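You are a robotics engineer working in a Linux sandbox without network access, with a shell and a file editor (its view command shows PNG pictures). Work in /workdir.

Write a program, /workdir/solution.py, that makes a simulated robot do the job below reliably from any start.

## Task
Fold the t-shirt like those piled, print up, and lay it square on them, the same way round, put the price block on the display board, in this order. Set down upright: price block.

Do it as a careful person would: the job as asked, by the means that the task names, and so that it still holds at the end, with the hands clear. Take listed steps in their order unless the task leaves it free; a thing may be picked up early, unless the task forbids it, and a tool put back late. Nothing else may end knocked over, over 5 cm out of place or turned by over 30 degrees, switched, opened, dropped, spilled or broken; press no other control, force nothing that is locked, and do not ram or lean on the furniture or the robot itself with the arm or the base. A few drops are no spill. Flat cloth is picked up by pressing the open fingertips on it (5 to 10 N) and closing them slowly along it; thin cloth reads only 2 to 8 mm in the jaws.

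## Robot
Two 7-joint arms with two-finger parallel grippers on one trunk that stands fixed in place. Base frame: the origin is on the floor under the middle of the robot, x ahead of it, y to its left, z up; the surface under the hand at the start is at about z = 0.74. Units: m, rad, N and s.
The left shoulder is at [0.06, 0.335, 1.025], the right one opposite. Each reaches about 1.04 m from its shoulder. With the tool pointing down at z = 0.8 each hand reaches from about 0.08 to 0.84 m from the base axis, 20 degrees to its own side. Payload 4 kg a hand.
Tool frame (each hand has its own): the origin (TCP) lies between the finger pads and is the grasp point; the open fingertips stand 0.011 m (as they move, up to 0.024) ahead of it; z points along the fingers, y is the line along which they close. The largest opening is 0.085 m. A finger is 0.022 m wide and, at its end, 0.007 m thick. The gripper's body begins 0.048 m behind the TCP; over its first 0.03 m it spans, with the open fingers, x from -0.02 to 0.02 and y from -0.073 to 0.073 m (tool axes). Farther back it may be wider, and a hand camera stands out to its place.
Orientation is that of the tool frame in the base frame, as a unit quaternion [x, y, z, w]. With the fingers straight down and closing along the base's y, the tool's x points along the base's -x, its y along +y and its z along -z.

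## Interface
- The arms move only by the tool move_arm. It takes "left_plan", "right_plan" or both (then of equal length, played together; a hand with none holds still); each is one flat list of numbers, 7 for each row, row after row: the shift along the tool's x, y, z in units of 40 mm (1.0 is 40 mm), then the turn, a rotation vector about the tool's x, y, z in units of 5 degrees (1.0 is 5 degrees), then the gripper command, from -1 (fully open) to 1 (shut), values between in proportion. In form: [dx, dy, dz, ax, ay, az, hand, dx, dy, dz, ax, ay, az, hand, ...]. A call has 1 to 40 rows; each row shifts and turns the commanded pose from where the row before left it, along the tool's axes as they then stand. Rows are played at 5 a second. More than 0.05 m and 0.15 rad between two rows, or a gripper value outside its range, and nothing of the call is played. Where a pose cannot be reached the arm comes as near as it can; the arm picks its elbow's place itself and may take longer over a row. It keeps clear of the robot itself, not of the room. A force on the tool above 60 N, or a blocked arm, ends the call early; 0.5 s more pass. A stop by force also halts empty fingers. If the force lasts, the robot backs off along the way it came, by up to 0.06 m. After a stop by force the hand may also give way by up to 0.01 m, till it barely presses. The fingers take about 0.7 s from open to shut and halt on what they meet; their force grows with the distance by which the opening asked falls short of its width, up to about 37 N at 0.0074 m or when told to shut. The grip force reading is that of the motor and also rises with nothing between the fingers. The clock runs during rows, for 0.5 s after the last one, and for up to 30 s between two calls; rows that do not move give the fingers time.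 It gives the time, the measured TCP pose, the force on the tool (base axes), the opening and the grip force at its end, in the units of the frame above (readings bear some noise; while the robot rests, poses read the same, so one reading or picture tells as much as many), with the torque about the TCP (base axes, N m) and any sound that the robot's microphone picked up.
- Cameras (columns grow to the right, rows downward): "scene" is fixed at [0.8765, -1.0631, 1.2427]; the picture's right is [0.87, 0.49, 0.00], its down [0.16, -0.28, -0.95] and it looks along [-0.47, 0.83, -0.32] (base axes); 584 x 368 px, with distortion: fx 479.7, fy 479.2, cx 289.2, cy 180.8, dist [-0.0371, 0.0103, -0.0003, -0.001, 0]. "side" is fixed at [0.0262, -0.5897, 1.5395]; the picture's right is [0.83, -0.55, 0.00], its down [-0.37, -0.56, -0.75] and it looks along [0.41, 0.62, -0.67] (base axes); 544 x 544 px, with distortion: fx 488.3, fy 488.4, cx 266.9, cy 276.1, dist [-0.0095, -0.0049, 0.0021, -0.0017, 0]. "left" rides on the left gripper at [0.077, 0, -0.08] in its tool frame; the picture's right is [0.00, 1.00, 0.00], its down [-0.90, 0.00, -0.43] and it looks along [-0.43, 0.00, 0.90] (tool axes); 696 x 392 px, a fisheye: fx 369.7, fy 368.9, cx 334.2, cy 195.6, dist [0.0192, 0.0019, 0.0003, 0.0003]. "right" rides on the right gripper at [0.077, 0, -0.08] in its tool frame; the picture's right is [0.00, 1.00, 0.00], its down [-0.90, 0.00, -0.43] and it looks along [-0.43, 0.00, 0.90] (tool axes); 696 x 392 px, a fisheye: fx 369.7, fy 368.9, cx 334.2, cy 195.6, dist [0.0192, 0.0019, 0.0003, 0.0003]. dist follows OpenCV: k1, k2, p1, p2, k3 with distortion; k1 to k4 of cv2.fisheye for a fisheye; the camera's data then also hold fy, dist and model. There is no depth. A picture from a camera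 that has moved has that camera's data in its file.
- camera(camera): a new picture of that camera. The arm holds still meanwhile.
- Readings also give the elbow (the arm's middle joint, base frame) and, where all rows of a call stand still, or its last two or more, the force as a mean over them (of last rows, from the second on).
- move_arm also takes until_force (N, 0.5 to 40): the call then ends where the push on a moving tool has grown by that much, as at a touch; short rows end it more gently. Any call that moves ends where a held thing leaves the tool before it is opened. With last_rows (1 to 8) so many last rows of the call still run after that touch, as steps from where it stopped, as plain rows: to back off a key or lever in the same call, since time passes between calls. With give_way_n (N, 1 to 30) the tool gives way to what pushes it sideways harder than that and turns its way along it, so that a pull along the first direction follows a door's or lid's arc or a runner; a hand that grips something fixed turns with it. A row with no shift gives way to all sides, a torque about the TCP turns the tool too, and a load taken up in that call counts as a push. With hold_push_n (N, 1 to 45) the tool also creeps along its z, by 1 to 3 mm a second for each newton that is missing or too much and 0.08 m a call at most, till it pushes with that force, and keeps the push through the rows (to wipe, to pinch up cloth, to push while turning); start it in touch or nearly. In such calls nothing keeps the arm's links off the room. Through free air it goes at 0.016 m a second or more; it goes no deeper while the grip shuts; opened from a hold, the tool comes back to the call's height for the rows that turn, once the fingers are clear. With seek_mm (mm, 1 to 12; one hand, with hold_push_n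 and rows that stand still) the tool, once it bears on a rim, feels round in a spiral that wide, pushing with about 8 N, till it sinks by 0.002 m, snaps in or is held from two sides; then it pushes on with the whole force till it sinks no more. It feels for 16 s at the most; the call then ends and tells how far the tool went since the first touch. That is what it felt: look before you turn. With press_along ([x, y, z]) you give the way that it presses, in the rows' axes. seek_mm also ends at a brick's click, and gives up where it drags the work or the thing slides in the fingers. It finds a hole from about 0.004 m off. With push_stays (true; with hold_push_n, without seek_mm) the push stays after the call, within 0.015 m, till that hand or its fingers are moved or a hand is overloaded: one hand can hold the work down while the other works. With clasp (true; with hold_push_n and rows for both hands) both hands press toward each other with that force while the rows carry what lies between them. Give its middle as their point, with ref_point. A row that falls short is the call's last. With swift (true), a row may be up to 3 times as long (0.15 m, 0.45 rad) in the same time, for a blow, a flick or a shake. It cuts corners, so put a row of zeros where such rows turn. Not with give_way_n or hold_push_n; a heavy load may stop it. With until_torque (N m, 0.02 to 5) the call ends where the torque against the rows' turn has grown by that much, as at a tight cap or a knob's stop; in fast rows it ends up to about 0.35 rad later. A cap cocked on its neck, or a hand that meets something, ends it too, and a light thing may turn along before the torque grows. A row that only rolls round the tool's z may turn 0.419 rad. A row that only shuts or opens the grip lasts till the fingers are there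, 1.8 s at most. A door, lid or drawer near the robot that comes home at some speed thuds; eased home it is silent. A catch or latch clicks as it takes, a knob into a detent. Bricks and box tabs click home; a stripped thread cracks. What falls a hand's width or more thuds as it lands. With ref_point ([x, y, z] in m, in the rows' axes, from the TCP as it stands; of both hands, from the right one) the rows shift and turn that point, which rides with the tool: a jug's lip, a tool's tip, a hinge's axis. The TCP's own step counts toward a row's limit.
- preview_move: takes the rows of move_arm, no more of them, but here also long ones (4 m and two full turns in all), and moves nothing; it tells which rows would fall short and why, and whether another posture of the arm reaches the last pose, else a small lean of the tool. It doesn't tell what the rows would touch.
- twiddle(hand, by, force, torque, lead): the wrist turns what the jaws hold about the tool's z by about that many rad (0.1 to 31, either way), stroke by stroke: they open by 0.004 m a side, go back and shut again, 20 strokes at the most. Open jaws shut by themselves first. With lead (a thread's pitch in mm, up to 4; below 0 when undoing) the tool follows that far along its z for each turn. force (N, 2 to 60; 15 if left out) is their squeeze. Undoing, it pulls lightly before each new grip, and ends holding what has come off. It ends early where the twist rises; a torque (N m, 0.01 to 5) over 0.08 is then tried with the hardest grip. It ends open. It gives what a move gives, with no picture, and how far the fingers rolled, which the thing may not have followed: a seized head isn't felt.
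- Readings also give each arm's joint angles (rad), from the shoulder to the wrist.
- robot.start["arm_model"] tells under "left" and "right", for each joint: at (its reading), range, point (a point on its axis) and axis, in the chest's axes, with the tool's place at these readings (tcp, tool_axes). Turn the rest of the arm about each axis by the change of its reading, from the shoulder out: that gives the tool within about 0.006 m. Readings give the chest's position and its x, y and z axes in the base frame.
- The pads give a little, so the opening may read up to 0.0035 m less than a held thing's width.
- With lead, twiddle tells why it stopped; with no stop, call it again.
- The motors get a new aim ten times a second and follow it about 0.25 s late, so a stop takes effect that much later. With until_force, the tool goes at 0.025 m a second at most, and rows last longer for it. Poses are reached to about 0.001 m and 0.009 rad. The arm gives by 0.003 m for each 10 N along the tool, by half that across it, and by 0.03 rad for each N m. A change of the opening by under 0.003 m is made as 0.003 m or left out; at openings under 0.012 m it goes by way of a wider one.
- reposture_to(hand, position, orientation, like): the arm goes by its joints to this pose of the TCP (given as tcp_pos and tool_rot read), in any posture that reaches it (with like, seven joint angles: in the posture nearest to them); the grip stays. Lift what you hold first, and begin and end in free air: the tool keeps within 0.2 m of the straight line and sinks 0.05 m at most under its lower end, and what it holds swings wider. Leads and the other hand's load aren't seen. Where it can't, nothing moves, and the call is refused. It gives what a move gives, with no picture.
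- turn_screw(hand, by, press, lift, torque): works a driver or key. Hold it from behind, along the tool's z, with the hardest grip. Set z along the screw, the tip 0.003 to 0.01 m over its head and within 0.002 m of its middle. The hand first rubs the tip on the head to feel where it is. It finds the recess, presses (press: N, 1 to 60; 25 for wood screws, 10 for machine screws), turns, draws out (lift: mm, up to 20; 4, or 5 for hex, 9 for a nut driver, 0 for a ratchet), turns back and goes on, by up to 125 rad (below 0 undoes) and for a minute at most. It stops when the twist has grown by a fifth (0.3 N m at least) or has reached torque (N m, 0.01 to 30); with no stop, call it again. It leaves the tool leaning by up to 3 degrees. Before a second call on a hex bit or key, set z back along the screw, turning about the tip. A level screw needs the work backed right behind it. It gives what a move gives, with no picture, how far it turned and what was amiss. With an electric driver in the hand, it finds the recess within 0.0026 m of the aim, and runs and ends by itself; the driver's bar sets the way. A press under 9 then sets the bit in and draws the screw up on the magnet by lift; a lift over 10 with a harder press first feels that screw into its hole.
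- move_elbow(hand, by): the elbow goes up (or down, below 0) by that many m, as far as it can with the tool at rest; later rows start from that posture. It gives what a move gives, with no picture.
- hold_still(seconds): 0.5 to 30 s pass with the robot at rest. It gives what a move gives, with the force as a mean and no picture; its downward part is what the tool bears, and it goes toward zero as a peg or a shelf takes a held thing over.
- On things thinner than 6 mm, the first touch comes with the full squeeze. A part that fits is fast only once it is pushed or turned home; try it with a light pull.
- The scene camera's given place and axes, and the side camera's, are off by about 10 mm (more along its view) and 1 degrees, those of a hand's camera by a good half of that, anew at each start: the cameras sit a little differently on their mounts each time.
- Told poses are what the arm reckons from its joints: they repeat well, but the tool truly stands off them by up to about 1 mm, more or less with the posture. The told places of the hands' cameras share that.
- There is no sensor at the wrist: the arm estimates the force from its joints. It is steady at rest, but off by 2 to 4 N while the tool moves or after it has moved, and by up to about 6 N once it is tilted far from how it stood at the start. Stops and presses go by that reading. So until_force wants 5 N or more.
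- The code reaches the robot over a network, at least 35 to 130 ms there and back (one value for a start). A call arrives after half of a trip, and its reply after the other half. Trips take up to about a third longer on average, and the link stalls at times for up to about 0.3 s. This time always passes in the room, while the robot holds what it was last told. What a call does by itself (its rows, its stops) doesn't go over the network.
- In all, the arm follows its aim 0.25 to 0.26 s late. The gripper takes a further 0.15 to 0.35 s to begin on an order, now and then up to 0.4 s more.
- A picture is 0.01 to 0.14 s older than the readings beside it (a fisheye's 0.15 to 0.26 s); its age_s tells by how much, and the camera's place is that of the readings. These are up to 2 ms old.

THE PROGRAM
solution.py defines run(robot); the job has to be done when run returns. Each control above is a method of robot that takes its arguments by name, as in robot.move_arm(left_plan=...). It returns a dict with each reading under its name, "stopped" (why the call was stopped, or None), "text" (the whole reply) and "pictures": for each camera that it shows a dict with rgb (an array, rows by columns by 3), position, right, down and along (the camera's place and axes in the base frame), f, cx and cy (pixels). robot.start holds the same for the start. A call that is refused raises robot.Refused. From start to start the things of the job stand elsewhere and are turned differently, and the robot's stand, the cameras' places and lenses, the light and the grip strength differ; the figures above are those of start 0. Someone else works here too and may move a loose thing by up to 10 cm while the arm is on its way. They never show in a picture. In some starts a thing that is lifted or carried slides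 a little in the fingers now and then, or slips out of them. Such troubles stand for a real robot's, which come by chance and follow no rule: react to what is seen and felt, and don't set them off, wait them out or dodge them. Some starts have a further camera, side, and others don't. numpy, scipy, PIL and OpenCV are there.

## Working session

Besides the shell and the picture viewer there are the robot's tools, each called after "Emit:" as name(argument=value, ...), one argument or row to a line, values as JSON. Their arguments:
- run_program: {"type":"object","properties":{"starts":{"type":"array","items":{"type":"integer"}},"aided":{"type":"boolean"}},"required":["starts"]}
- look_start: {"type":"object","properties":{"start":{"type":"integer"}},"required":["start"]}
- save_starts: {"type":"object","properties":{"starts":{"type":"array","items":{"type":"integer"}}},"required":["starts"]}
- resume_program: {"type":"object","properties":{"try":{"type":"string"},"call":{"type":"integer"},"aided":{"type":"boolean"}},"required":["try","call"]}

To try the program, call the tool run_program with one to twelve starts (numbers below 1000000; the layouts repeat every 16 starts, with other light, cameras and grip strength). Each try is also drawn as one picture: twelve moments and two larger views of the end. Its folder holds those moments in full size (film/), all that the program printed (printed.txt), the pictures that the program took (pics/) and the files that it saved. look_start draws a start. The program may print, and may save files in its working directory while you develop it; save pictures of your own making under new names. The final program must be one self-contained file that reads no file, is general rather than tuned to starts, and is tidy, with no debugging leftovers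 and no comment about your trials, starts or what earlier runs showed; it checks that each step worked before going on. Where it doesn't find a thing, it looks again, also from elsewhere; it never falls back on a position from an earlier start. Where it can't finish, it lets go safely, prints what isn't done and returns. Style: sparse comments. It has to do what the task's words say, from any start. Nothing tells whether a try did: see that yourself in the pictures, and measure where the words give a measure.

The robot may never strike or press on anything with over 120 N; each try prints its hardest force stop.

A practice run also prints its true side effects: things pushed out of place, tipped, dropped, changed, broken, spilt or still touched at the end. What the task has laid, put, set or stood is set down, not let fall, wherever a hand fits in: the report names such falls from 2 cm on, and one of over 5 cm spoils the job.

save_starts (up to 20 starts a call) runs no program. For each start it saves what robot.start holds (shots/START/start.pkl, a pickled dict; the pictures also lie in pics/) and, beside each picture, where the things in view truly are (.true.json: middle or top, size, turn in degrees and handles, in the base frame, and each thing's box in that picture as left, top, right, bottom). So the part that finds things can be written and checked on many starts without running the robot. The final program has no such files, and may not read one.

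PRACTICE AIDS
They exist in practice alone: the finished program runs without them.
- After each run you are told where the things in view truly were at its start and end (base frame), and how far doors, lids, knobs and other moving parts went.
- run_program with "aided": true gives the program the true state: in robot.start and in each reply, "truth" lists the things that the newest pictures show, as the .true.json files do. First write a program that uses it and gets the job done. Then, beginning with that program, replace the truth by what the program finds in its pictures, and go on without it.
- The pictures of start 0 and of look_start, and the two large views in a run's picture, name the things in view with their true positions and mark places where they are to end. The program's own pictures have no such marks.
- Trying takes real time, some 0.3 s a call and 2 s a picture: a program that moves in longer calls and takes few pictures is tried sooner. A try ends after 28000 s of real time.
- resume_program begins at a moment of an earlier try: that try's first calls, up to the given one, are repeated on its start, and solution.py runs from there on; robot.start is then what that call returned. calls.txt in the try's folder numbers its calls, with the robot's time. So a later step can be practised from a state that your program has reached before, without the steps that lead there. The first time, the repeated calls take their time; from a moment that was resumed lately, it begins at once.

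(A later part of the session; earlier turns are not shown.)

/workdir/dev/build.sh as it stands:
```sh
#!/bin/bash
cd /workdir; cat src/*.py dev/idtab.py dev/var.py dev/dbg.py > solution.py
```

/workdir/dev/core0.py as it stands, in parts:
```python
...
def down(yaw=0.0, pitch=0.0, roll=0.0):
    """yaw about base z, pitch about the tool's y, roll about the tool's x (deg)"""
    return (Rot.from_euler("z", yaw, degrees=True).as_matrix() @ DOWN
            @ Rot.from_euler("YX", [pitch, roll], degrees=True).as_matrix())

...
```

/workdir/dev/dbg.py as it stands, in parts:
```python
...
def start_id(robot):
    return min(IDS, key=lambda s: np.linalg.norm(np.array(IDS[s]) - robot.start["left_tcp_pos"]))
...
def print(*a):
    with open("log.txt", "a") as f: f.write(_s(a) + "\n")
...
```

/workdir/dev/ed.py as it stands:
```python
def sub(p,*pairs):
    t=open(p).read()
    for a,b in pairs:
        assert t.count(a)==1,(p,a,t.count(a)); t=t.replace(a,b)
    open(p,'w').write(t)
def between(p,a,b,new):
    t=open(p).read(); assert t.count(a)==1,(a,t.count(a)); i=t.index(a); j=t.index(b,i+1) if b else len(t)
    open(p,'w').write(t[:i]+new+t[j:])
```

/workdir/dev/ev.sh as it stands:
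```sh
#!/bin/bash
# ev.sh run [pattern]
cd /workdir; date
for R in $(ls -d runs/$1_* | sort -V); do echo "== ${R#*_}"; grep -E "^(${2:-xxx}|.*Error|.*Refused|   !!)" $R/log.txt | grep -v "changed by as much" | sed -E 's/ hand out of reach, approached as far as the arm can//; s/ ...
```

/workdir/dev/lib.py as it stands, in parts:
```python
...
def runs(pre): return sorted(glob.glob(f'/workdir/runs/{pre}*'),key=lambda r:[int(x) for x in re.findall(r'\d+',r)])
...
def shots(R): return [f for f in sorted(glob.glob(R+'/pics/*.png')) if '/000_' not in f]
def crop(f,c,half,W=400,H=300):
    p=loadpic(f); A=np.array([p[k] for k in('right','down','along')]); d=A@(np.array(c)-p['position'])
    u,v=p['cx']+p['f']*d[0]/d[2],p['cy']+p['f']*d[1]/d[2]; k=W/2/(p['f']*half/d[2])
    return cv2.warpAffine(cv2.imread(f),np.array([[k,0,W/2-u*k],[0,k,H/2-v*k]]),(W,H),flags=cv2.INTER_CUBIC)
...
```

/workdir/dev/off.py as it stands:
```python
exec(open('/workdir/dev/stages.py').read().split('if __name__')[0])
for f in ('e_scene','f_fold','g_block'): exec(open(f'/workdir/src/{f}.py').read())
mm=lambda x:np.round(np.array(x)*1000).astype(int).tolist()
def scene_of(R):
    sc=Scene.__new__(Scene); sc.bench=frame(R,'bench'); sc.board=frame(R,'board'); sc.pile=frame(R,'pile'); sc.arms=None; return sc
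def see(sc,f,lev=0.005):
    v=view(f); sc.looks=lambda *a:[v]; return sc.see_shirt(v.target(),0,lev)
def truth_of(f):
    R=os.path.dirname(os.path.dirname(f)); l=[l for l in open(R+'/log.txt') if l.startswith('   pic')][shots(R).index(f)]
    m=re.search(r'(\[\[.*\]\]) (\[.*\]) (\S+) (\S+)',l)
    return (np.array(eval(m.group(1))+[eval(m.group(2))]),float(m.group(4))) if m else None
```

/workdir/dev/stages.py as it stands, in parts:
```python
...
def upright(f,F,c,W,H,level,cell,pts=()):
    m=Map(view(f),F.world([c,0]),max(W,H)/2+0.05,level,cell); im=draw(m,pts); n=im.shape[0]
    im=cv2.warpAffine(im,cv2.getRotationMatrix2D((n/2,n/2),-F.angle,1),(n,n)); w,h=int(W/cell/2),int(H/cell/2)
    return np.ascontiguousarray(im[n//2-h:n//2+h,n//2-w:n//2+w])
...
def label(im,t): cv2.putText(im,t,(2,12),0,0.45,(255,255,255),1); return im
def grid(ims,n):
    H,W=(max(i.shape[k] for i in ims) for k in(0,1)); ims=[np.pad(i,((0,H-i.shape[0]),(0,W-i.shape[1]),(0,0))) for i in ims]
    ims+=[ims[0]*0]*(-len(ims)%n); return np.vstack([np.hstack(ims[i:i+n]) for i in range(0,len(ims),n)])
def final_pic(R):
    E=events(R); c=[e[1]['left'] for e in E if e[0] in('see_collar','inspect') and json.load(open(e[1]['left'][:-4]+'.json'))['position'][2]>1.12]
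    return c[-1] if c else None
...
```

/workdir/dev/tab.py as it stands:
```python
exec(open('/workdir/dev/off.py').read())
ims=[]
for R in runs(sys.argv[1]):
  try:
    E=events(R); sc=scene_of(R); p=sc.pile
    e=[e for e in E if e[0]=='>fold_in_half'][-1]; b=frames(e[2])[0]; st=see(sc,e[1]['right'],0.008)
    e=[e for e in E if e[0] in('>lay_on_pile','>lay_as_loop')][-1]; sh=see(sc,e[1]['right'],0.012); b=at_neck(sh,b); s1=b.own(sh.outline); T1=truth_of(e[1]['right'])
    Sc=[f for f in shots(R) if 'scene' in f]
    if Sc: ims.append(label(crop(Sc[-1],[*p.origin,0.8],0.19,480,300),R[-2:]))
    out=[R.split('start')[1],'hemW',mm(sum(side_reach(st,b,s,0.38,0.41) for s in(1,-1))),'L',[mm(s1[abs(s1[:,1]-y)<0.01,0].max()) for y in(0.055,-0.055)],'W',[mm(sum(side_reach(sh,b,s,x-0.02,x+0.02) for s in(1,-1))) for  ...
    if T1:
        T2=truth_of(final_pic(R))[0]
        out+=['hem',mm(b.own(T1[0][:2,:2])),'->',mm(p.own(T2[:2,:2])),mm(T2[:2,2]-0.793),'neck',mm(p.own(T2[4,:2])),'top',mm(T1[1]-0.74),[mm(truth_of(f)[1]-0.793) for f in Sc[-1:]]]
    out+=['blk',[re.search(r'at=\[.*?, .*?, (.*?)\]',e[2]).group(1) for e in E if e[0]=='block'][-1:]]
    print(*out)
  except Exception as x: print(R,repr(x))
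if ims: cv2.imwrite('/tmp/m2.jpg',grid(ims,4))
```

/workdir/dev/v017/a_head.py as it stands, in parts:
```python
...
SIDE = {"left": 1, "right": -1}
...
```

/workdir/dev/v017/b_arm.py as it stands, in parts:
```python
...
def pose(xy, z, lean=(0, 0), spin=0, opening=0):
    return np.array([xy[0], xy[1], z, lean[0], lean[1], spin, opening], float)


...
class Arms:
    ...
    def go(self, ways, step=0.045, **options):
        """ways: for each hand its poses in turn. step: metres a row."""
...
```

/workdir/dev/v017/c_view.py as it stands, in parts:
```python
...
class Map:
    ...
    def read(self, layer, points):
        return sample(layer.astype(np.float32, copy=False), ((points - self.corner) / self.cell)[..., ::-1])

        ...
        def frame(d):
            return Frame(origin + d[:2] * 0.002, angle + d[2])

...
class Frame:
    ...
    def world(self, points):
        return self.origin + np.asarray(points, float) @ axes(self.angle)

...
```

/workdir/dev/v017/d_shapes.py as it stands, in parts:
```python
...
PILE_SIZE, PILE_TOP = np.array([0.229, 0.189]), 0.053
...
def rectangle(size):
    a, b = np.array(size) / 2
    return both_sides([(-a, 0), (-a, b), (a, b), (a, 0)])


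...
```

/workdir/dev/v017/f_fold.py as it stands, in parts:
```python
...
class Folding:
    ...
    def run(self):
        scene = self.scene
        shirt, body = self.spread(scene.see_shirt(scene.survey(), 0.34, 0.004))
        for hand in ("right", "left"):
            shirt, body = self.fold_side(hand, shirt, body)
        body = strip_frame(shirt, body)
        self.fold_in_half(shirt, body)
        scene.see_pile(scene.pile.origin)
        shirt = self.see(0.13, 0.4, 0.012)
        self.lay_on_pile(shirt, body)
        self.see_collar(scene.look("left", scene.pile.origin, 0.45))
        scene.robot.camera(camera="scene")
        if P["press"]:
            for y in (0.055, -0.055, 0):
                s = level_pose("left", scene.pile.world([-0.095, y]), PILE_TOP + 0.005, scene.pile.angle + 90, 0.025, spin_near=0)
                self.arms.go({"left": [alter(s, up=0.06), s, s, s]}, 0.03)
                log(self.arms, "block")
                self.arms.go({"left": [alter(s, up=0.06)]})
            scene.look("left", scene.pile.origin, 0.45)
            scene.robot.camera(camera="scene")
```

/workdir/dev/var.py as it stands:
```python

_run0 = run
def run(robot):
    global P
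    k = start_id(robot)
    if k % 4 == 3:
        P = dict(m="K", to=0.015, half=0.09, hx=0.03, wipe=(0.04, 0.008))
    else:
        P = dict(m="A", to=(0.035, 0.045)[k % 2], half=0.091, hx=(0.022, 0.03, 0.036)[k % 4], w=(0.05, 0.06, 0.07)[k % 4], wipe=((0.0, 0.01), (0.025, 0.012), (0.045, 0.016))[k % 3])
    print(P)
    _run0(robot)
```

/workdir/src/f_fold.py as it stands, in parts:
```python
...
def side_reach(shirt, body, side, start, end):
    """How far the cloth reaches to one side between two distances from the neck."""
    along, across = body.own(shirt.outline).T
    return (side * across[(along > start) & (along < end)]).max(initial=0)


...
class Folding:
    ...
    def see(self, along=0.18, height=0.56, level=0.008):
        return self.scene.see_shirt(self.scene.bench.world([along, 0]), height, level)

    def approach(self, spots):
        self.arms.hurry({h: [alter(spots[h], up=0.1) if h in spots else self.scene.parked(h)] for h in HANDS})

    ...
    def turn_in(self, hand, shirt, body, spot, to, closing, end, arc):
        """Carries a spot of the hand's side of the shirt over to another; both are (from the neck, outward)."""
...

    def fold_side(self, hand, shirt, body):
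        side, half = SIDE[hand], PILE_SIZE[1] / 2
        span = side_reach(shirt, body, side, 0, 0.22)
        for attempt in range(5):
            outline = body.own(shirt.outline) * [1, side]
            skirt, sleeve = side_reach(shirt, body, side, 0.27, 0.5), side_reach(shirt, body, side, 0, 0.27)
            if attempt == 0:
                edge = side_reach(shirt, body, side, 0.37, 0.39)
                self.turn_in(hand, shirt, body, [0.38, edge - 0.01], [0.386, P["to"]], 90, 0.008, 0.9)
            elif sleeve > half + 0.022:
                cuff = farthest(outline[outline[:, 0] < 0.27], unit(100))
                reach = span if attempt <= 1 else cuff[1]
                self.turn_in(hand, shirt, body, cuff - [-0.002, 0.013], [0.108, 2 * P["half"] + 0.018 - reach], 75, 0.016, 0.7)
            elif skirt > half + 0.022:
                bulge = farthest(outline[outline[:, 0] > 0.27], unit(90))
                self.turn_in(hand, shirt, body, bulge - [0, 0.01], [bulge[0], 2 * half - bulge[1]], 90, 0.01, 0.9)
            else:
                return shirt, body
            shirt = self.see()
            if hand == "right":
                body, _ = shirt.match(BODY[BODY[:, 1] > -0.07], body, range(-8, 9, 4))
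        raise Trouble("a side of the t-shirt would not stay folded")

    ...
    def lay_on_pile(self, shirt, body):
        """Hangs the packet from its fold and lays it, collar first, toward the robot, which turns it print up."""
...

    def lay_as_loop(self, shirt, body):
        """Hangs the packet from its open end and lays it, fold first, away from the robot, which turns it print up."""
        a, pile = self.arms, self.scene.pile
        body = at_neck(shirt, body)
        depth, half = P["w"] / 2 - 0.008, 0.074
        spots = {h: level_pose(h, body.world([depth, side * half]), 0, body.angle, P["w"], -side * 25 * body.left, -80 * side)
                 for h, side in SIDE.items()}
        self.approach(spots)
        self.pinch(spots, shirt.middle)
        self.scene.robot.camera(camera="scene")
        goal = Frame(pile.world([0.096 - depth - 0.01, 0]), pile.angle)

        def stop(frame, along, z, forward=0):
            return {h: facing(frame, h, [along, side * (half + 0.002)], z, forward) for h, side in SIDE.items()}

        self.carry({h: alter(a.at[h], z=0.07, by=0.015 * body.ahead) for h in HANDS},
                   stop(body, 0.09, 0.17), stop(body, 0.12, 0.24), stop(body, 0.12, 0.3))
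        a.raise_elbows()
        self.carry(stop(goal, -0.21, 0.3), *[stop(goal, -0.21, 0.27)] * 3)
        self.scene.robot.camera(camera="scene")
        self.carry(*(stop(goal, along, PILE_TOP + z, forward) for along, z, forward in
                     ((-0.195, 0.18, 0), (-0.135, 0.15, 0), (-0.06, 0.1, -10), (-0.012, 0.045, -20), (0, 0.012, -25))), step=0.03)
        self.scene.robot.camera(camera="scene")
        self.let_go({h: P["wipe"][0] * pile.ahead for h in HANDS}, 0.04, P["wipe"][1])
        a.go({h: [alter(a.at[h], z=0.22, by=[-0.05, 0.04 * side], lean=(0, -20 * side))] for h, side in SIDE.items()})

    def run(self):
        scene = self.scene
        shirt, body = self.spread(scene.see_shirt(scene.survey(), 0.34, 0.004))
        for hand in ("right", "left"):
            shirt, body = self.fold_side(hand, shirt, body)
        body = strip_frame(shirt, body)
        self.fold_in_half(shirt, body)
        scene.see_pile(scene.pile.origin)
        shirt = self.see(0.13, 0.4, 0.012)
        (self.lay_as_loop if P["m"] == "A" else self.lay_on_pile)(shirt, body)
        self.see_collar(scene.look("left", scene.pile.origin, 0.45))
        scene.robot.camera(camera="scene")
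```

```bash
cd /workdir && python3 dev/stages.py 018 0.002 && python3 dev/tab.py 018
```

```text
32 hemW 167 L [215, 209] W [183, 190] hem [[3, 28], [-7, -35]] -> [[96, 17], [76, -48]] [8, 29] neck [-221, -111] top 40 [46] blk ['0.024']
33 hemW 162 L [213, 212] W [183, 186] hem [[3, 8], [-8, -48]] -> [[49, 10], [55, -62]] [32, 33] neck [-208, -87] top 46 [44] blk ['0.027']
34 hemW 166 L [210, 205] W [190, 193] hem [[13, 16], [-3, -42]] -> [[69, 15], [52, -50]] [47, 16] neck [25, 64] top 52 [80] blk ['0.015']
35 hemW 140 L [201, 205] W [173, 175] hem [[8, -15], [-3, -31]] -> [[109, 65], [83, -64]] [0, 7] neck [114, 0] top 44 [34] blk ['0.019']
36 hemW 154 L [209, 214] W [170, 178] hem [[11, -3], [5, -19]] -> [[36, 30], [49, -15]] [42, 20] neck [-173, -135] top 39 [71] blk ['0.015']
37 hemW 166 L [201, 205] W [184, 185] hem [[-1, 8], [5, -45]] -> [[128, 5], [126, -32]] [31, 26] neck [85, 5] top 58 [52] blk ['0.02']
38 hemW 158 L [202, 198] W [185, 197] hem [[-10, 20], [30, -32]] -> [[60, 78], [138, -4]] [40, 4] neck [3, -82] top 53 [64] blk ['0.015']
39 hemW 148 L [209, 209] W [176, 178] hem [[1, -4], [5, -17]] -> [[91, 30], [80, -23]] [2, 9] neck [100, -1] top 40 [43] blk ['0.019']
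40 hemW 145 L [207, 213] W [171, 192] hem [[13, -2], [8, -23]] -> [[45, 34], [43, -80]] [47, 23] neck [-185, -125] top 43 [50] blk ['0.02']
41 hemW 177 L [190, 186] W [199, 193] hem [[22, 30], [8, -47]] -> [[147, 39], [166, -40]] [-31, -35] neck [3, -58] top 47 [50] blk ['0.019']
42 hemW 173 L [200, 202] W [198, 207] hem [[1, 20], [9, -51]] -> [[127, 1], [133, -40]] [8, 5] neck [76, -2] top 45 [60] blk ['0.015']
43 hemW 147 L [205, 193] W [189, 194] hem [[16, -21], [-10, -41]] -> [[87, 44], [99, -40]] [8, 13] neck [105, 7] top 51 [41] blk ['0.019']
```

View /tmp/m1.jpg

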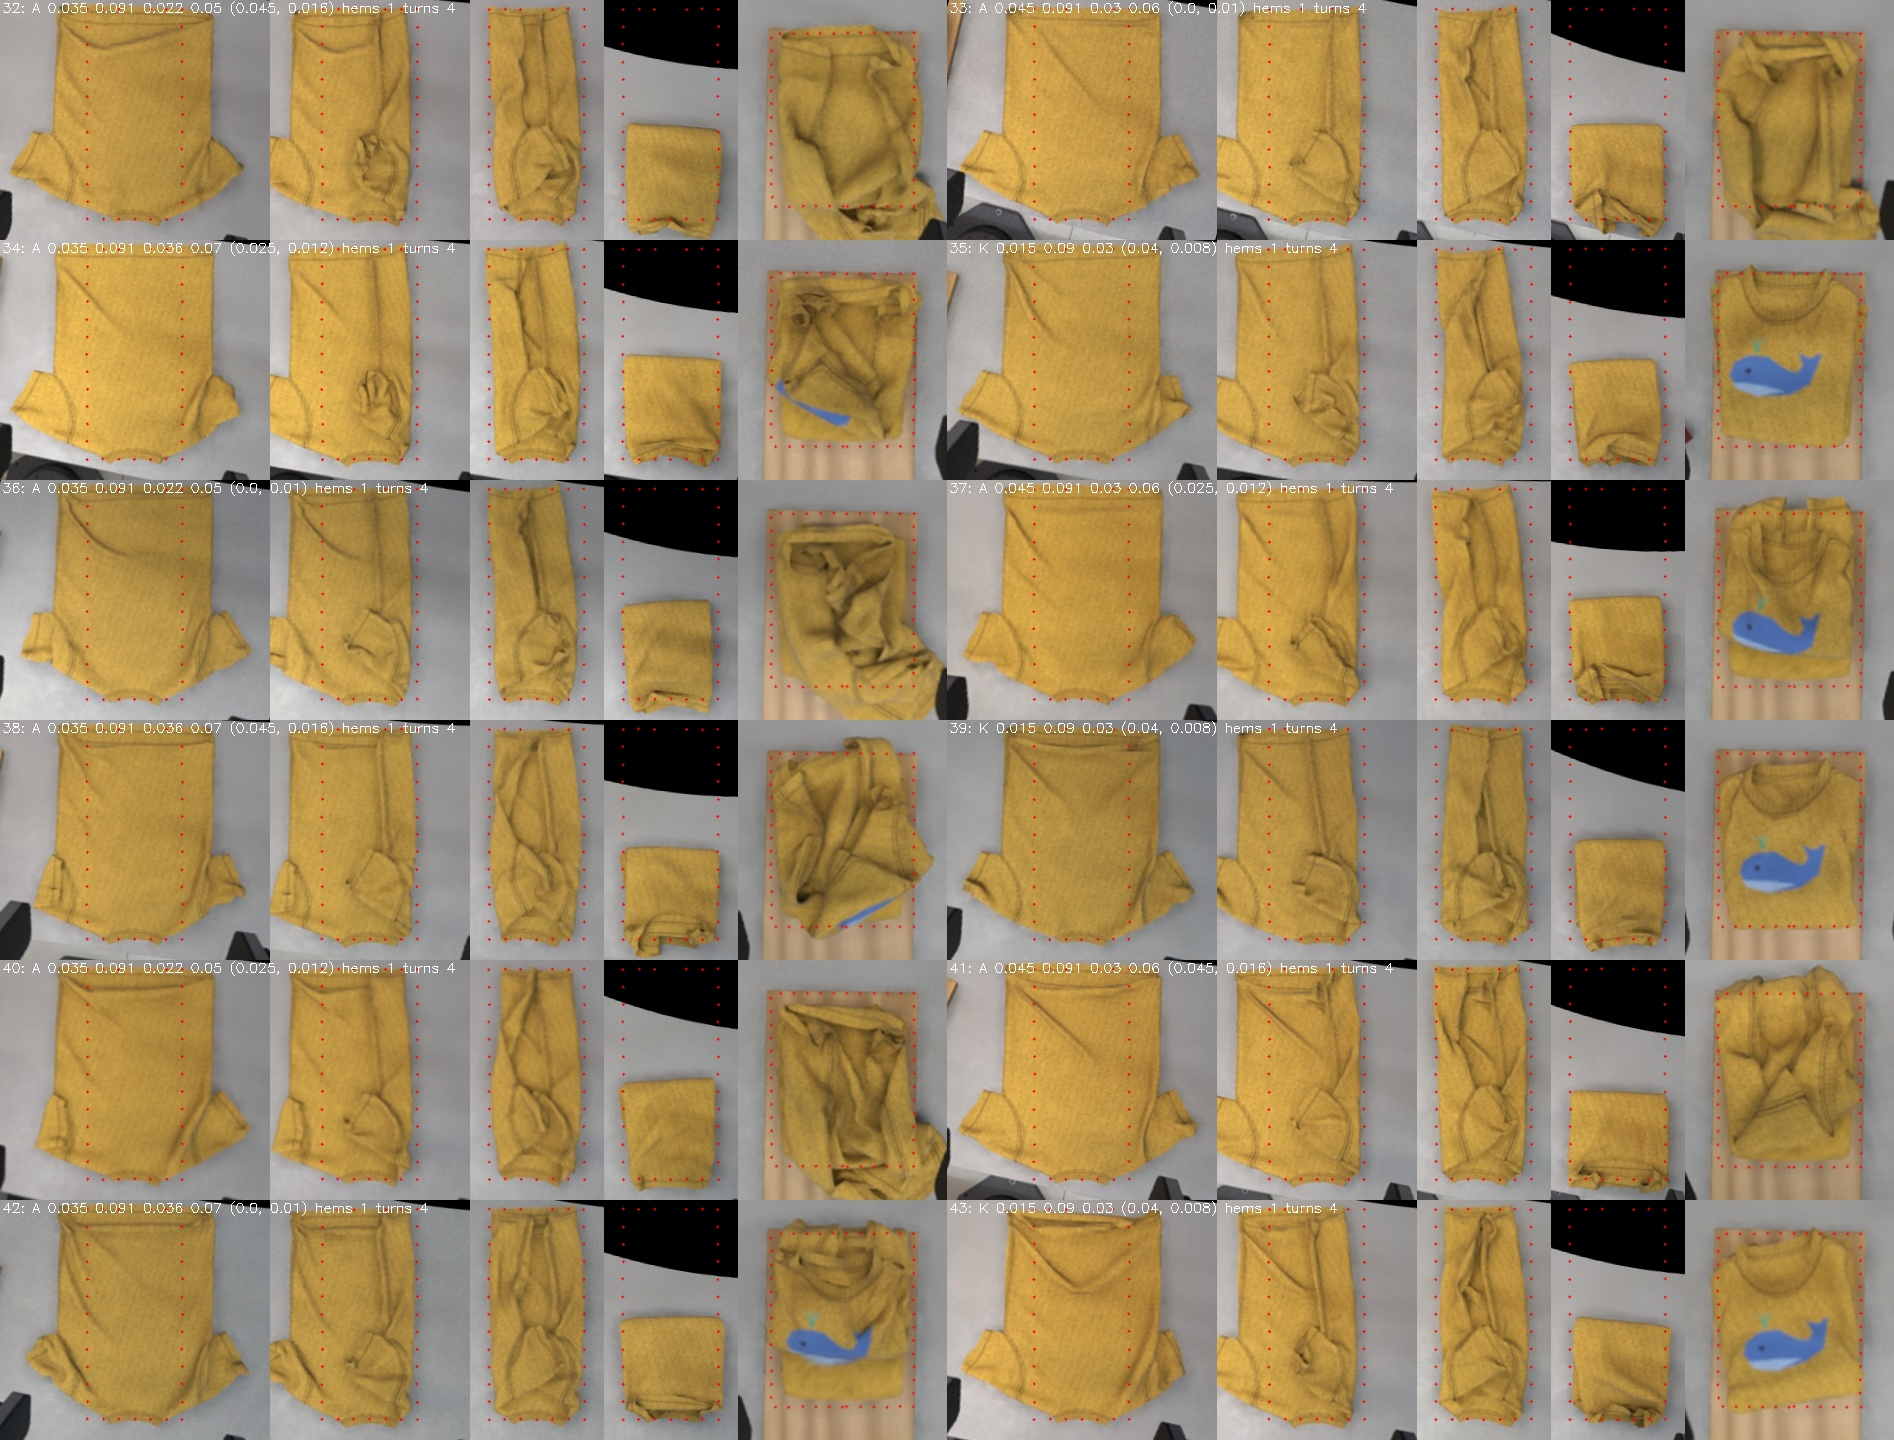

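```bash
cd /workdir && cat > dev/fin.py <<'E'
exec(open('/workdir/dev/off.py').read())
ims=[]; n=int(sys.argv[2]) if len(sys.argv)>2 else 4
for R in runs(sys.argv[1]):
    k=R.split('start')[1]
    if len(sys.argv)>3 and k not in sys.argv[3:]: continue
    f=final_pic(R)
    if not f: continue
    p=frame(R,'pile')
    im=upright(f,p,0,0.28,0.3,0.07,0.0009,[p.world(rectangle(PILE_SIZE))[::2]])
    Sc=[f for f in shots(R) if 'scene' in f]
    if Sc: im=np.vstack([im,crop(Sc[-1],[*p.origin,0.8],0.16,im.shape[1],190)])
    ims.append(label(im,k))
cv2.imwrite('/tmp/m3.jpg',grid(ims,n))
E
python3 dev/fin.py 018 3 35 39 43; dev/ev.sh 018 "Trouble" 200 | tr '\n' ' ' | sed 's/== /\n/g'; grep -A8 ">lay_on_pile" runs/018_start43/log.txt | cut -c1-230
```

```text
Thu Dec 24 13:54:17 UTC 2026 
start32 
start33 
start34 
start35 
start36 
start37 
start38 
start39 
start40 
start41 
start42 
start43 >lay_on_pile #59   [0.443, -0.22] 9.8
pinch t=156 real=573 | l at=[0.616, -0.12, 0.0] w=6.0 F=[-0.1, -0.2, 1.9] o=[4, -24, -80] | r at=[0.627, -0.274, 0.0] w=6.5 F=[0.2, 2.0, 5.7] o=[-4, 24, 100]
carry t=159 real=594 | l at=[0.488, -0.142, 0.308] w=6.0 F=[0.9, 1.1, -2.2] o=[4, -25, -80] | r at=[0.514, -0.294, 0.292] w=6.5 F=[0.2, 1.3, -1.1] o=[-4, 25, 100]
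carry t=162 real=623 | l at=[0.749, 0.296, 0.207] w=5.5 F=[1.2, 2.0, -2.8] o=[16, -28, -98] | r at=[0.737, 0.142, 0.194] w=6.0 F=[0.6, 1.2, -0.6] o=[23, 22, 82]
carry t=165 real=654 | l at=[0.518, 0.328, 0.095] w=5.5 F=[2.2, 1.1, -1.5] o=[6, -26, -98] | r at=[0.512, 0.174, 0.091] w=6.0 F=[1.4, 2.9, -0.4] o=[13, 23, 82]
carry t=168 real=685 | l at=[0.506, 0.33, 0.066] w=5.5 F=[-0.3, 0.1, -2.4] o=[31, -30, -98] | r at=[0.5, 0.176, 0.064] w=6.0 F=[0.7, 1.3, 1.5] o=[38, 20, 82]
   pic 70 left truth [[0.678, 0.276, 0.801], [0.678, 0.192, 0.806], [0.594, 0.26, 0.805], [0.604, 0.206, 0.802]] [0.691, 0.237, 0.801] 0.28 0.834
see_collar [0.095, 0.02] 0.029 #70
   pic 71 scene truth [[0.678, 0.276, 0.801], [0.678, 0.192, 0.806], [0.594, 0.26, 0.805], [0.604, 0.206, 0.802]] [0.691, 0.237, 0.801] 0.28 0.834
```

View /tmp/m3.jpg

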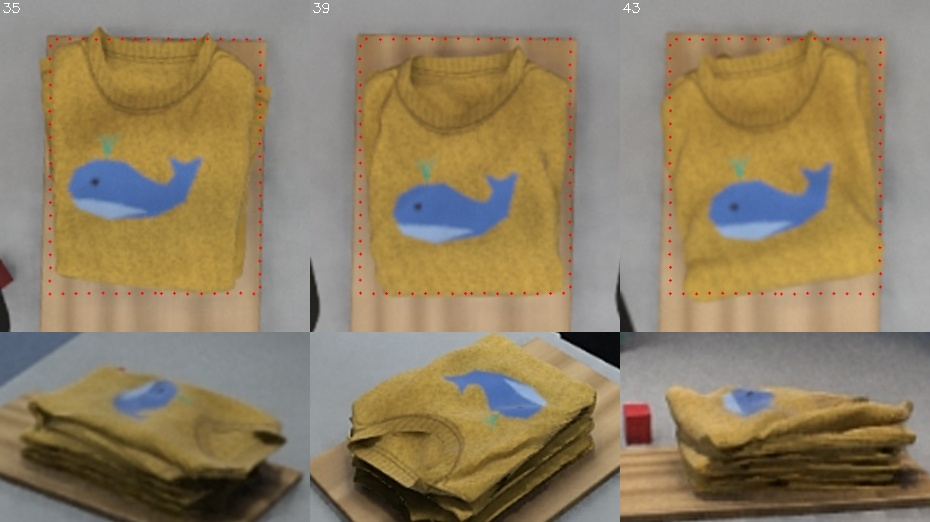

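```bash
cd /workdir && python3 - <<'E'
exec(open('dev/ed.py').read())
p='src/f_fold.py'
between(p,'    def lay_as_loop','    def run(self)','')
sub(p,
('(self.lay_as_loop if P["m"] == "A" else self.lay_on_pile)(shirt, body)','self.lay_on_pile(shirt, body)'),
('''                edge = side_reach(shirt, body, side, 0.37, 0.39)
                self.turn_in(hand, shirt, body, [0.38, edge - 0.01], [0.386, P["to"]], 90, 0.008, 0.9)
''','''                edge = side_reach(shirt, body, side, P["sx"] - 0.01, P["sx"] + 0.01)
                self.turn_in(hand, shirt, body, [P["sx"], edge - 0.01], [P["sx"] + 0.006, P["to"]], 90, 0.008, 0.9)
'''),
('''[0.108, 2 * P["half"] + 0.018 - reach], 75, 0.016, 0.7)
''','''[P["cx"], 2 * P["half"] + 0.018 - reach], 75, 0.016, 0.7)
                if P["stroke"] and hand == "left":
                    self.see()
                    self.stroke(hand, body)
'''),
('''    def fold_side(self''','''    def stroke(self, hand, body):
        """Brushes the middle of a flap down."""
        side = SIDE[hand]
        way = [pose(body.world([0.28, side * y]), z, 30 * side * body.left, body.angle - 90 * side, 0.045)
               for y, z in ((0.135, 0.016), (0.09, 0.016), (0.03, 0.013), (0.01, 0.06))]
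        self.approach({hand: way[0]})
        self.arms.go({hand: way}, 0.025)

    def fold_side(self'''))
open('dev/var.py','w').write('''
_run0 = run
def run(robot):
    global P
    k = start_id(robot)
    P = dict(to=(0.015, 0.024)[k // 4 % 2], half=0.091, sx=0.35 if k % 4 == 2 else 0.38, cx=0.088 if k % 4 == 3 else 0.108, stroke=k % 4 == 1, hx=0.03, wipe=(0.04, 0.008))
    print(P)
    _run0(robot)
''')
E
dev/build.sh; python3 dev/fake.py 33 | tail -2| cut -c1-220
```

```text
END real 4
```

Emit:
run_program(
  starts=[44,45,46,47,48,49,50,51,52,53,54,55],
  aided=true,
)

```text
start 44: the program ran to its end; ended at 193 s after 82 calls; force stops 0; side effects: none; picture: runs/019_start44/film.png
truly, at the start (base frame, m): yellow t-shirt middle [0.678, -0.338, 0.772], its own corners (two of the hem, then the upper outer ends) [[0.599, -0.327, 0.741], [0.672, -0.334, 0.741], [0.707, -0.445, 0.741], [0.639, -0.252, 0.741]], the middle of its top edge [0.756, -0.377, 0.745], 21% lying open; price block middle [0.588, 0.545, 0.758], turned -91.0 degrees; display board top [0.509, 0.3, 0.752], turned -93.0 degrees; folded yellow t-shirt middle [0.672, 0.289, 0.783], turned -92.0 degrees; display board middle [0.639, 0.293, 0.746], turned -93.0 degrees; folded yellow t-shirt middle [0.675, 0.292, 0.762], turned -94.0 degrees
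truly, at the end (base frame, m): yellow t-shirt middle [0.663, 0.288, 0.807], its own corners (two of the hem, then the upper outer ends) [[0.763, 0.334, 0.801], [0.755, 0.242, 0.806], [0.683, 0.324, 0.811], [0.706, 0.243, 0.808]], the middle of its top edge [0.781, 0.273, 0.795], 28% lying open; price block middle [0.505, 0.3, 0.77], turned -93.0 degrees; display board top [0.509, 0.3, 0.752], turned -93.0 degrees; folded yellow t-shirt middle [0.672, 0.289, 0.783], turned -92.0 degrees; display board middle [0.639, 0.293, 0.746], turned -93.0 degrees; folded yellow t-shirt middle [0.675, 0.292, 0.762], turned -94.0 degrees

start 45: the program ran to its end; ended at 208 s after 90 calls; force stops 0; side effects: none; picture: runs/019_start45/film.png
truly, at the start (base frame, m): yellow t-shirt middle [0.645, -0.473, 0.772], its own corners (two of the hem, then the upper outer ends) [[0.57, -0.448, 0.741], [0.64, -0.467, 0.741], [0.655, -0.583, 0.741], [0.623, -0.381, 0.741]], the middle of its top edge [0.715, -0.525, 0.745], 20% lying open; price block middle [0.534, 0.4, 0.758], turned -64.0 degrees; display board top [0.452, 0.15, 0.752], turned -85.0 degrees; folded yellow t-shirt middle [0.615, 0.161, 0.783], turned -84.0 degrees; display board middle [0.582, 0.161, 0.746], turned -85.0 degrees; folded yellow t-shirt middle [0.618, 0.165, 0.762], turned -86.0 degrees
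truly, at the end (base frame, m): yellow t-shirt middle [0.603, 0.158, 0.808], its own corners (two of the hem, then the upper outer ends) [[0.693, 0.195, 0.795], [0.678, 0.104, 0.799], [0.628, 0.195, 0.816], [0.646, 0.112, 0.811]], the middle of its top edge [0.73, 0.166, 0.795], 28% lying open; price block middle [0.449, 0.151, 0.77], turned -85.0 degrees; display board top [0.452, 0.15, 0.752], turned -85.0 degrees; folded yellow t-shirt middle [0.615, 0.161, 0.783], turned -84.0 degrees; display board middle [0.582, 0.161, 0.746], turned -85.0 degrees; folded yellow t-shirt middle [0.618, 0.165, 0.762], turned -86.0 degrees

start 46: the program ran to its end; ended at 186 s after 72 calls; force stops 0; side effects: kids tee is still touched; picture: runs/019_start46/film.png
truly, at the start (base frame, m): yellow t-shirt middle [0.518, 0.024, 0.772], its own corners (two of the hem, then the upper outer ends) [[0.447, -0.013, 0.741], [0.51, 0.024, 0.741], [0.603, -0.046, 0.741], [0.436, 0.072, 0.741]], the middle of its top edge [0.604, 0.037, 0.745], 20% lying open; price block middle [0.413, 0.911, 0.758], turned -81.0 degrees; display board top [0.381, 0.712, 0.752], turned -105.0 degrees; folded yellow t-shirt middle [0.538, 0.667, 0.783], turned -105.0 degrees; folded yellow t-shirt middle [0.542, 0.669, 0.762], turned -106.0 degrees; display board middle [0.507, 0.678, 0.746], turned -105.0 degrees
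truly, at the end (base frame, m): yellow t-shirt middle [0.625, 0.474, 0.946], its own corners (two of the hem, then the upper outer ends) [[0.559, 0.458, 0.853], [0.578, 0.457, 0.904], [0.637, 0.495, 0.884], [0.636, 0.534, 0.792]], the middle of its top edge [0.683, 0.408, 0.839], 14% lying open; price block middle [0.413, 0.911, 0.758], turned -81.0 degrees; display board top [0.381, 0.712, 0.752], turned -105.0 degrees; folded yellow t-shirt middle [0.538, 0.667, 0.783], turned -105.0 degrees; folded yellow t-shirt middle [0.542, 0.669, 0.762], turned -106.0 degrees; display board middle [0.507, 0.678, 0.746], turned -105.0 degrees

start 47: the program ran to its end; ended at 214 s after 86 calls; force stops 0; side effects: none; picture: runs/019_start47/film.png
truly, at the start (base frame, m): yellow t-shirt middle [0.459, -0.403, 0.772], its own corners (two of the hem, then the upper outer ends) [[0.382, -0.422, 0.741], [0.452, -0.401, 0.741], [0.526, -0.491, 0.741], [0.392, -0.337, 0.741]], the middle of its top edge [0.546, -0.411, 0.745], 21% lying open; price block middle [0.43, 0.504, 0.758], turned -69.0 degrees; display board top [0.365, 0.31, 0.752], turned -93.0 degrees; folded yellow t-shirt middle [0.528, 0.298, 0.783], turned -93.0 degrees; folded yellow t-shirt middle [0.531, 0.301, 0.762], turned -94.0 degrees; display board middle [0.495, 0.302, 0.746], turned -93.0 degrees
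truly, at the end (base frame, m): yellow t-shirt middle [0.523, 0.301, 0.807], its own corners (two of the hem, then the upper outer ends) [[0.616, 0.344, 0.795], [0.606, 0.26, 0.797], [0.577, 0.337, 0.812], [0.567, 0.256, 0.807]], the middle of its top edge [0.642, 0.331, 0.795], 28% lying open; price block middle [0.359, 0.306, 0.77], turned -94.0 degrees; display board top [0.365, 0.31, 0.752], turned -93.0 degrees; folded yellow t-shirt middle [0.528, 0.298, 0.783], turned -93.0 degrees; display board middle [0.495, 0.302, 0.746], turned -93.0 degrees; folded yellow t-shirt middle [0.531, 0.301, 0.762], turned -94.0 degrees

start 48: the program ran to its end; ended at 201 s after 85 calls; force stops 0; side effects: none; picture: runs/019_start48/film.png
truly, at the start (base frame, m): yellow t-shirt middle [0.53, -0.367, 0.772], its own corners (two of the hem, then the upper outer ends) [[0.456, -0.396, 0.741], [0.523, -0.366, 0.741], [0.608, -0.445, 0.741], [0.454, -0.311, 0.741]], the middle of its top edge [0.617, -0.363, 0.745], 20% lying open; price block middle [0.403, 0.467, 0.758], turned -84.0 degrees; display board top [0.376, 0.209, 0.752], turned -74.0 degrees; folded yellow t-shirt middle [0.534, 0.253, 0.783], turned -73.0 degrees; folded yellow t-shirt middle [0.536, 0.256, 0.762], turned -74.0 degrees; display board middle [0.501, 0.245, 0.746], turned -74.0 degrees
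truly, at the end (base frame, m): yellow t-shirt middle [0.503, 0.249, 0.81], its own corners (two of the hem, then the upper outer ends) [[0.59, 0.294, 0.803], [0.605, 0.269, 0.798], [0.516, 0.266, 0.823], [0.522, 0.249, 0.819]], the middle of its top edge [0.604, 0.306, 0.796], 26% lying open; price block middle [0.375, 0.206, 0.77], turned -74.0 degrees; display board top [0.376, 0.209, 0.752], turned -74.0 degrees; folded yellow t-shirt middle [0.534, 0.253, 0.783], turned -73.0 degrees; display board middle [0.501, 0.245, 0.746], turned -74.0 degrees; folded yellow t-shirt middle [0.535, 0.256, 0.762], turned -74.0 degrees

start 49: the program ran to its end; ended at 198 s after 85 calls; force stops 0; side effects: none; picture: runs/019_start49/film.png
truly, at the start (base frame, m): yellow t-shirt middle [0.639, -0.446, 0.772], its own corners (two of the hem, then the upper outer ends) [[0.561, -0.434, 0.741], [0.633, -0.441, 0.741], [0.666, -0.553, 0.741], [0.602, -0.359, 0.741]], the middle of its top edge [0.716, -0.487, 0.745], 21% lying open; price block middle [0.585, 0.312, 0.758], turned -87.0 degrees; display board top [0.515, 0.114, 0.752], turned -88.0 degrees; folded yellow t-shirt middle [0.679, 0.118, 0.783], turned -87.0 degrees; display board middle [0.645, 0.119, 0.746], turned -88.0 degrees; folded yellow t-shirt middle [0.681, 0.121, 0.762], turned -89.0 degrees
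truly, at the end (base frame, m): yellow t-shirt middle [0.674, 0.123, 0.806], its own corners (two of the hem, then the upper outer ends) [[0.777, 0.167, 0.795], [0.761, 0.083, 0.799], [0.723, 0.166, 0.81], [0.735, 0.074, 0.804]], the middle of its top edge [0.792, 0.11, 0.795], 27% lying open; price block middle [0.513, 0.113, 0.77], turned -88.0 degrees; display board top [0.515, 0.114, 0.752], turned -88.0 degrees; folded yellow t-shirt middle [0.678, 0.118, 0.783], turned -87.0 degrees; display board middle [0.645, 0.119, 0.746], turned -88.0 degrees; folded yellow t-shirt middle [0.681, 0.121, 0.762], turned -89.0 degrees

start 50: the program ran to its end; ended at 187 s after 79 calls; force stops 0; side effects: none; picture: runs/019_start50/film.png
truly, at the start (base frame, m): yellow t-shirt middle [0.652, -0.438, 0.772], its own corners (two of the hem, then the upper outer ends) [[0.573, -0.447, 0.741], [0.645, -0.435, 0.741], [0.707, -0.534, 0.741], [0.592, -0.365, 0.741]], the middle of its top edge [0.737, -0.456, 0.745], 21% lying open; price block middle [0.511, 0.403, 0.758], turned -84.0 degrees; display board top [0.46, 0.152, 0.752], turned -87.0 degrees; folded yellow t-shirt middle [0.624, 0.158, 0.783], turned -86.0 degrees; folded yellow t-shirt middle [0.626, 0.161, 0.762], turned -88.0 degrees; display board middle [0.59, 0.158, 0.746], turned -87.0 degrees
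truly, at the end (base frame, m): yellow t-shirt middle [0.615, 0.156, 0.809], its own corners (two of the hem, then the upper outer ends) [[0.709, 0.178, 0.805], [0.713, 0.13, 0.802], [0.655, 0.158, 0.812], [0.648, 0.1, 0.811]], the middle of its top edge [0.735, 0.168, 0.794], 24% lying open; price block middle [0.461, 0.148, 0.77], turned -87.0 degrees; display board top [0.46, 0.152, 0.752], turned -87.0 degrees; folded yellow t-shirt middle [0.624, 0.158, 0.783], turned -86.0 degrees; display board middle [0.59, 0.158, 0.746], turned -87.0 degrees; folded yellow t-shirt middle [0.626, 0.161, 0.762], turned -88.0 degrees

start 51: the program ran to its end; ended at 191 s after 79 calls; force stops 0; side effects: none; picture: runs/019_start51/film.png
truly, at the start (base frame, m): yellow t-shirt middle [0.681, -0.469, 0.772], its own corners (two of the hem, then the upper outer ends) [[0.604, -0.449, 0.741], [0.676, -0.463, 0.741], [0.697, -0.578, 0.741], [0.652, -0.379, 0.741]], the middle of its top edge [0.754, -0.516, 0.745], 21% lying open; price block middle [0.519, 0.378, 0.758], turned -63.0 degrees; display board top [0.461, 0.207, 0.752], turned -97.0 degrees; folded yellow t-shirt middle [0.623, 0.185, 0.783], turned -96.0 degrees; folded yellow t-shirt middle [0.626, 0.188, 0.762], turned -98.0 degrees; display board middle [0.59, 0.191, 0.746], turned -97.0 degrees
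truly, at the end (base frame, m): yellow t-shirt middle [0.621, 0.186, 0.806], its own corners (two of the hem, then the upper outer ends) [[0.736, 0.248, 0.798], [0.71, 0.125, 0.798], [0.658, 0.241, 0.808], [0.666, 0.128, 0.804]], the middle of its top edge [0.735, 0.192, 0.795], 28% lying open; price block middle [0.458, 0.205, 0.77], turned -97.0 degrees; display board top [0.461, 0.207, 0.752], turned -97.0 degrees; folded yellow t-shirt middle [0.622, 0.185, 0.783], turned -96.0 degrees; display board middle [0.59, 0.191, 0.746], turned -97.0 degrees; folded yellow t-shirt middle [0.626, 0.188, 0.762], turned -98.0 degrees

start 52: the program ran to its end; ended at 216 s after 87 calls; force stops 0; side effects: none; picture: runs/019_start52/film.png
truly, at the start (base frame, m): yellow t-shirt middle [0.443, -0.579, 0.772], its own corners (two of the hem, then the upper outer ends) [[0.364, -0.569, 0.741], [0.437, -0.575, 0.741], [0.473, -0.685, 0.741], [0.403, -0.494, 0.741]], the middle of its top edge [0.521, -0.618, 0.745], 21% lying open; price block middle [0.411, 0.31, 0.758], turned -92.0 degrees; display board top [0.377, 0.084, 0.752], turned -88.0 degrees; folded yellow t-shirt middle [0.54, 0.087, 0.783], turned -88.0 degrees; display board middle [0.507, 0.088, 0.746], turned -88.0 degrees; folded yellow t-shirt middle [0.543, 0.09, 0.762], turned -89.0 degrees
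truly, at the end (base frame, m): yellow t-shirt middle [0.531, 0.084, 0.808], its own corners (two of the hem, then the upper outer ends) [[0.624, 0.133, 0.807], [0.602, 0.015, 0.795], [0.574, 0.101, 0.804], [0.556, 0.045, 0.806]], the middle of its top edge [0.656, 0.089, 0.796], 28% lying open; price block middle [0.375, 0.091, 0.77], turned -88.0 degrees; display board top [0.377, 0.084, 0.752], turned -88.0 degrees; folded yellow t-shirt middle [0.54, 0.087, 0.783], turned -88.0 degrees; display board middle [0.507, 0.088, 0.746], turned -88.0 degrees; folded yellow t-shirt middle [0.543, 0.09, 0.762], turned -89.0 degrees

start 53: the program ran to its end; ended at 201 s after 88 calls; force stops 0; side effects: none; picture: runs/019_start53/film.png
truly, at the start (base frame, m): yellow t-shirt middle [0.505, -0.268, 0.772], its own corners (two of the hem, then the upper outer ends) [[0.426, -0.275, 0.741], [0.498, -0.265, 0.741], [0.557, -0.365, 0.741], [0.448, -0.193, 0.741]], the middle of its top edge [0.589, -0.289, 0.745], 21% lying open; price block middle [0.472, 0.503, 0.758], turned -101.0 degrees; display board top [0.426, 0.291, 0.752], turned -88.0 degrees; folded yellow t-shirt middle [0.589, 0.295, 0.783], turned -87.0 degrees; folded yellow t-shirt middle [0.592, 0.299, 0.762], turned -88.0 degrees; display board middle [0.556, 0.296, 0.746], turned -88.0 degrees
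truly, at the end (base frame, m): yellow t-shirt middle [0.578, 0.285, 0.807], its own corners (two of the hem, then the upper outer ends) [[0.681, 0.326, 0.804], [0.657, 0.248, 0.809], [0.62, 0.309, 0.813], [0.621, 0.252, 0.804]], the middle of its top edge [0.697, 0.28, 0.795], 28% lying open; price block middle [0.421, 0.347, 0.77], turned -84.0 degrees; display board top [0.426, 0.291, 0.752], turned -88.0 degrees

start 54: the program ran to its end; ended at 191 s after 81 calls; force stops 0; side effects: none; picture: runs/019_start54/film.png
truly, at the start (base frame, m): yellow t-shirt middle [0.707, -0.388, 0.772], its own corners (two of the hem, then the upper outer ends) [[0.63, -0.367, 0.741], [0.702, -0.382, 0.741], [0.723, -0.497, 0.741], [0.679, -0.297, 0.741]], the middle of its top edge [0.779, -0.436, 0.745], 20% lying open; price block middle [0.599, 0.504, 0.758], turned -114.0 degrees; display board top [0.569, 0.258, 0.752], turned -95.0 degrees; folded yellow t-shirt middle [0.732, 0.241, 0.783], turned -95.0 degrees; display board middle [0.699, 0.246, 0.746], turned -95.0 degrees; folded yellow t-shirt middle [0.735, 0.244, 0.762], turned -96.0 degrees
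truly, at the end (base frame, m): yellow t-shirt middle [0.727, 0.25, 0.806], its own corners (two of the hem, then the upper outer ends) [[0.835, 0.323, 0.8], [0.823, 0.16, 0.802], [0.78, 0.261, 0.805], [0.763, 0.214, 0.801]], the middle of its top edge [0.841, 0.267, 0.795], 29% lying open; price block middle [0.568, 0.257, 0.77], turned -96.0 degrees; display board top [0.569, 0.258, 0.752], turned -95.0 degrees; folded yellow t-shirt middle [0.732, 0.241, 0.783], turned -95.0 degrees; display board middle [0.699, 0.246, 0.746], turned -95.0 degrees; folded yellow t-shirt middle [0.735, 0.244, 0.762], turned -96.0 degrees

start 55: the program ran to its end; ended at 213 s after 87 calls; force stops 0; side effects: none; picture: runs/019_start55/film.png
truly, at the start (base frame, m): yellow t-shirt middle [0.389, -0.446, 0.772], its own corners (two of the hem, then the upper outer ends) [[0.313, -0.467, 0.741], [0.382, -0.444, 0.741], [0.458, -0.532, 0.741], [0.32, -0.382, 0.741]], the middle of its top edge [0.476, -0.451, 0.745], 21% lying open; price block middle [0.358, 0.454, 0.758], turned -83.0 degrees; display board top [0.311, 0.197, 0.752], turned -93.0 degrees; folded yellow t-shirt middle [0.474, 0.187, 0.783], turned -92.0 degrees; folded yellow t-shirt middle [0.477, 0.19, 0.762], turned -94.0 degrees; display board middle [0.441, 0.191, 0.746], turned -93.0 degrees
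truly, at the end (base frame, m): yellow t-shirt middle [0.466, 0.189, 0.808], its own corners (two of the hem, then the upper outer ends) [[0.561, 0.211, 0.795], [0.558, 0.136, 0.801], [0.509, 0.192, 0.807], [0.512, 0.129, 0.806]], the middle of its top edge [0.584, 0.174, 0.796], 26% lying open; price block middle [0.303, 0.2, 0.77], turned -93.0 degrees; display board top [0.311, 0.197, 0.752], turned -93.0 degrees; folded yellow t-shirt middle [0.474, 0.187, 0.783], turned -92.0 degrees; display board middle [0.441, 0.191, 0.746], turned -93.0 degrees; folded yellow t-shirt middle [0.477, 0.19, 0.762], turned -94.0 degrees
```

```bash
cd /workdir && python3 dev/stages.py 019 0.002 && python3 dev/tab.py 019;  dev/ev.sh 019 "Trouble" 200 | tr '\n' ' ' | sed 's/== /\n/g' | awk 'NF>1'
```

```text
44 hemW 157 L [199, 204] W [180, 183] hem [[8, 6], [12, -27]] -> [[89, 49], [83, -44]] [8, 13] neck [108, -12] top 42 [35] blk ['0.019']
45 hemW 152 L [210, 206] W [185, 177] hem [[20, -5], [30, -44]] -> [[80, 23], [55, -66]] [2, 6] neck [114, -10] top 46 [41] blk ['0.015']
/workdir/runs/019_start46 TypeError('expected str, bytes or os.PathLike object, not NoneType')
47 hemW 149 L [208, 205] W [181, 179] hem [[12, -7], [13, -16]] -> [[90, 50], [82, -35]] [2, 4] neck [116, 37] top 37 [41] blk ['0.015']
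48 hemW 128 L [204, 198] W [175, 183] hem [[13, -27], [24, 2]] -> [[63, 23], [70, -6]] [10, 5] neck [80, 30] top 50 [44] blk ['0.019']
49 hemW 139 L [198, 214] W [179, 167] hem [[2, 1], [7, -8]] -> [[97, 45], [76, -38]] [2, 6] neck [108, -13] top 49 [36] blk ['0.019']
50 hemW 138 L [203, 206] W [174, 157] hem [[6, -15], [-6, -16]] -> [[81, 17], [82, -31]] [12, 9] neck [107, 5] top 46 [42] blk ['0.015']
51 hemW 161 L [213, 207] W [175, 172] hem [[-2, 12], [-5, -22]] -> [[106, 73], [91, -52]] [5, 5] neck [110, 17] top 37 [33] blk ['0.018']
52 hemW 158 L [204, 211] W [181, 196] hem [[15, 4], [31, -45]] -> [[82, 36], [54, -80]] [14, 2] neck [112, -9] top 50 [41] blk ['0.02']
53 hemW 158 L [208, 208] W [192, 188] hem [[8, 1], [16, -32]] -> [[92, 24], [63, -52]] [11, 16] neck [105, -23] top 41 [39] blk []
54 hemW 164 L [200, 201] W [199, 186] hem [[-1, 18], [0, -48]] -> [[93, 90], [92, -74]] [7, 9] neck [103, 34] top 44 [36] blk ['0.02']
55 hemW 149 L [197, 206] W [174, 166] hem [[3, 4], [17, -29]] -> [[87, 23], [86, -52]] [2, 8] neck [111, -13] top 49 [38] blk ['0.018']
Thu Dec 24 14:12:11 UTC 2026 
start46    !! 72 stopped in left hand): the held thing left the tool; the commanded pose is now the measured one [-0.806, 0.756, -0.436, 0.862, -0.12, 1.311, 2.306] [0.777, 1.019, -0.333, 0.979, -0.094, -0.16 Trouble in go stopped in left hand): the held thing left the tool; the commanded pose is now the measured one Trouble in carry stopped in left hand): the held thing left the tool; the commanded pose is now the measured one Trouble in lay_on_pile stopped in left hand): the held thing left the tool; the commanded pose is now the measured one Trouble in run stopped in left hand): the held thing left the tool; the commanded pose is now the measured one 
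start53    !! 81 stopped in left hand): the held thing left the tool; the commanded pose is now the measured one [0.18, 0.454, 0.129, 2.257, -0.131, 0.297, 0.012] [-0.447, 0.653, 0.356, 1.162, -0.344, 1.485,  Trouble in go stopped in left hand): the held thing left the tool; the commanded pose is now the measured one Trouble in move stopped in left hand): the held thing left the tool; the commanded pose is now the measured one 
```

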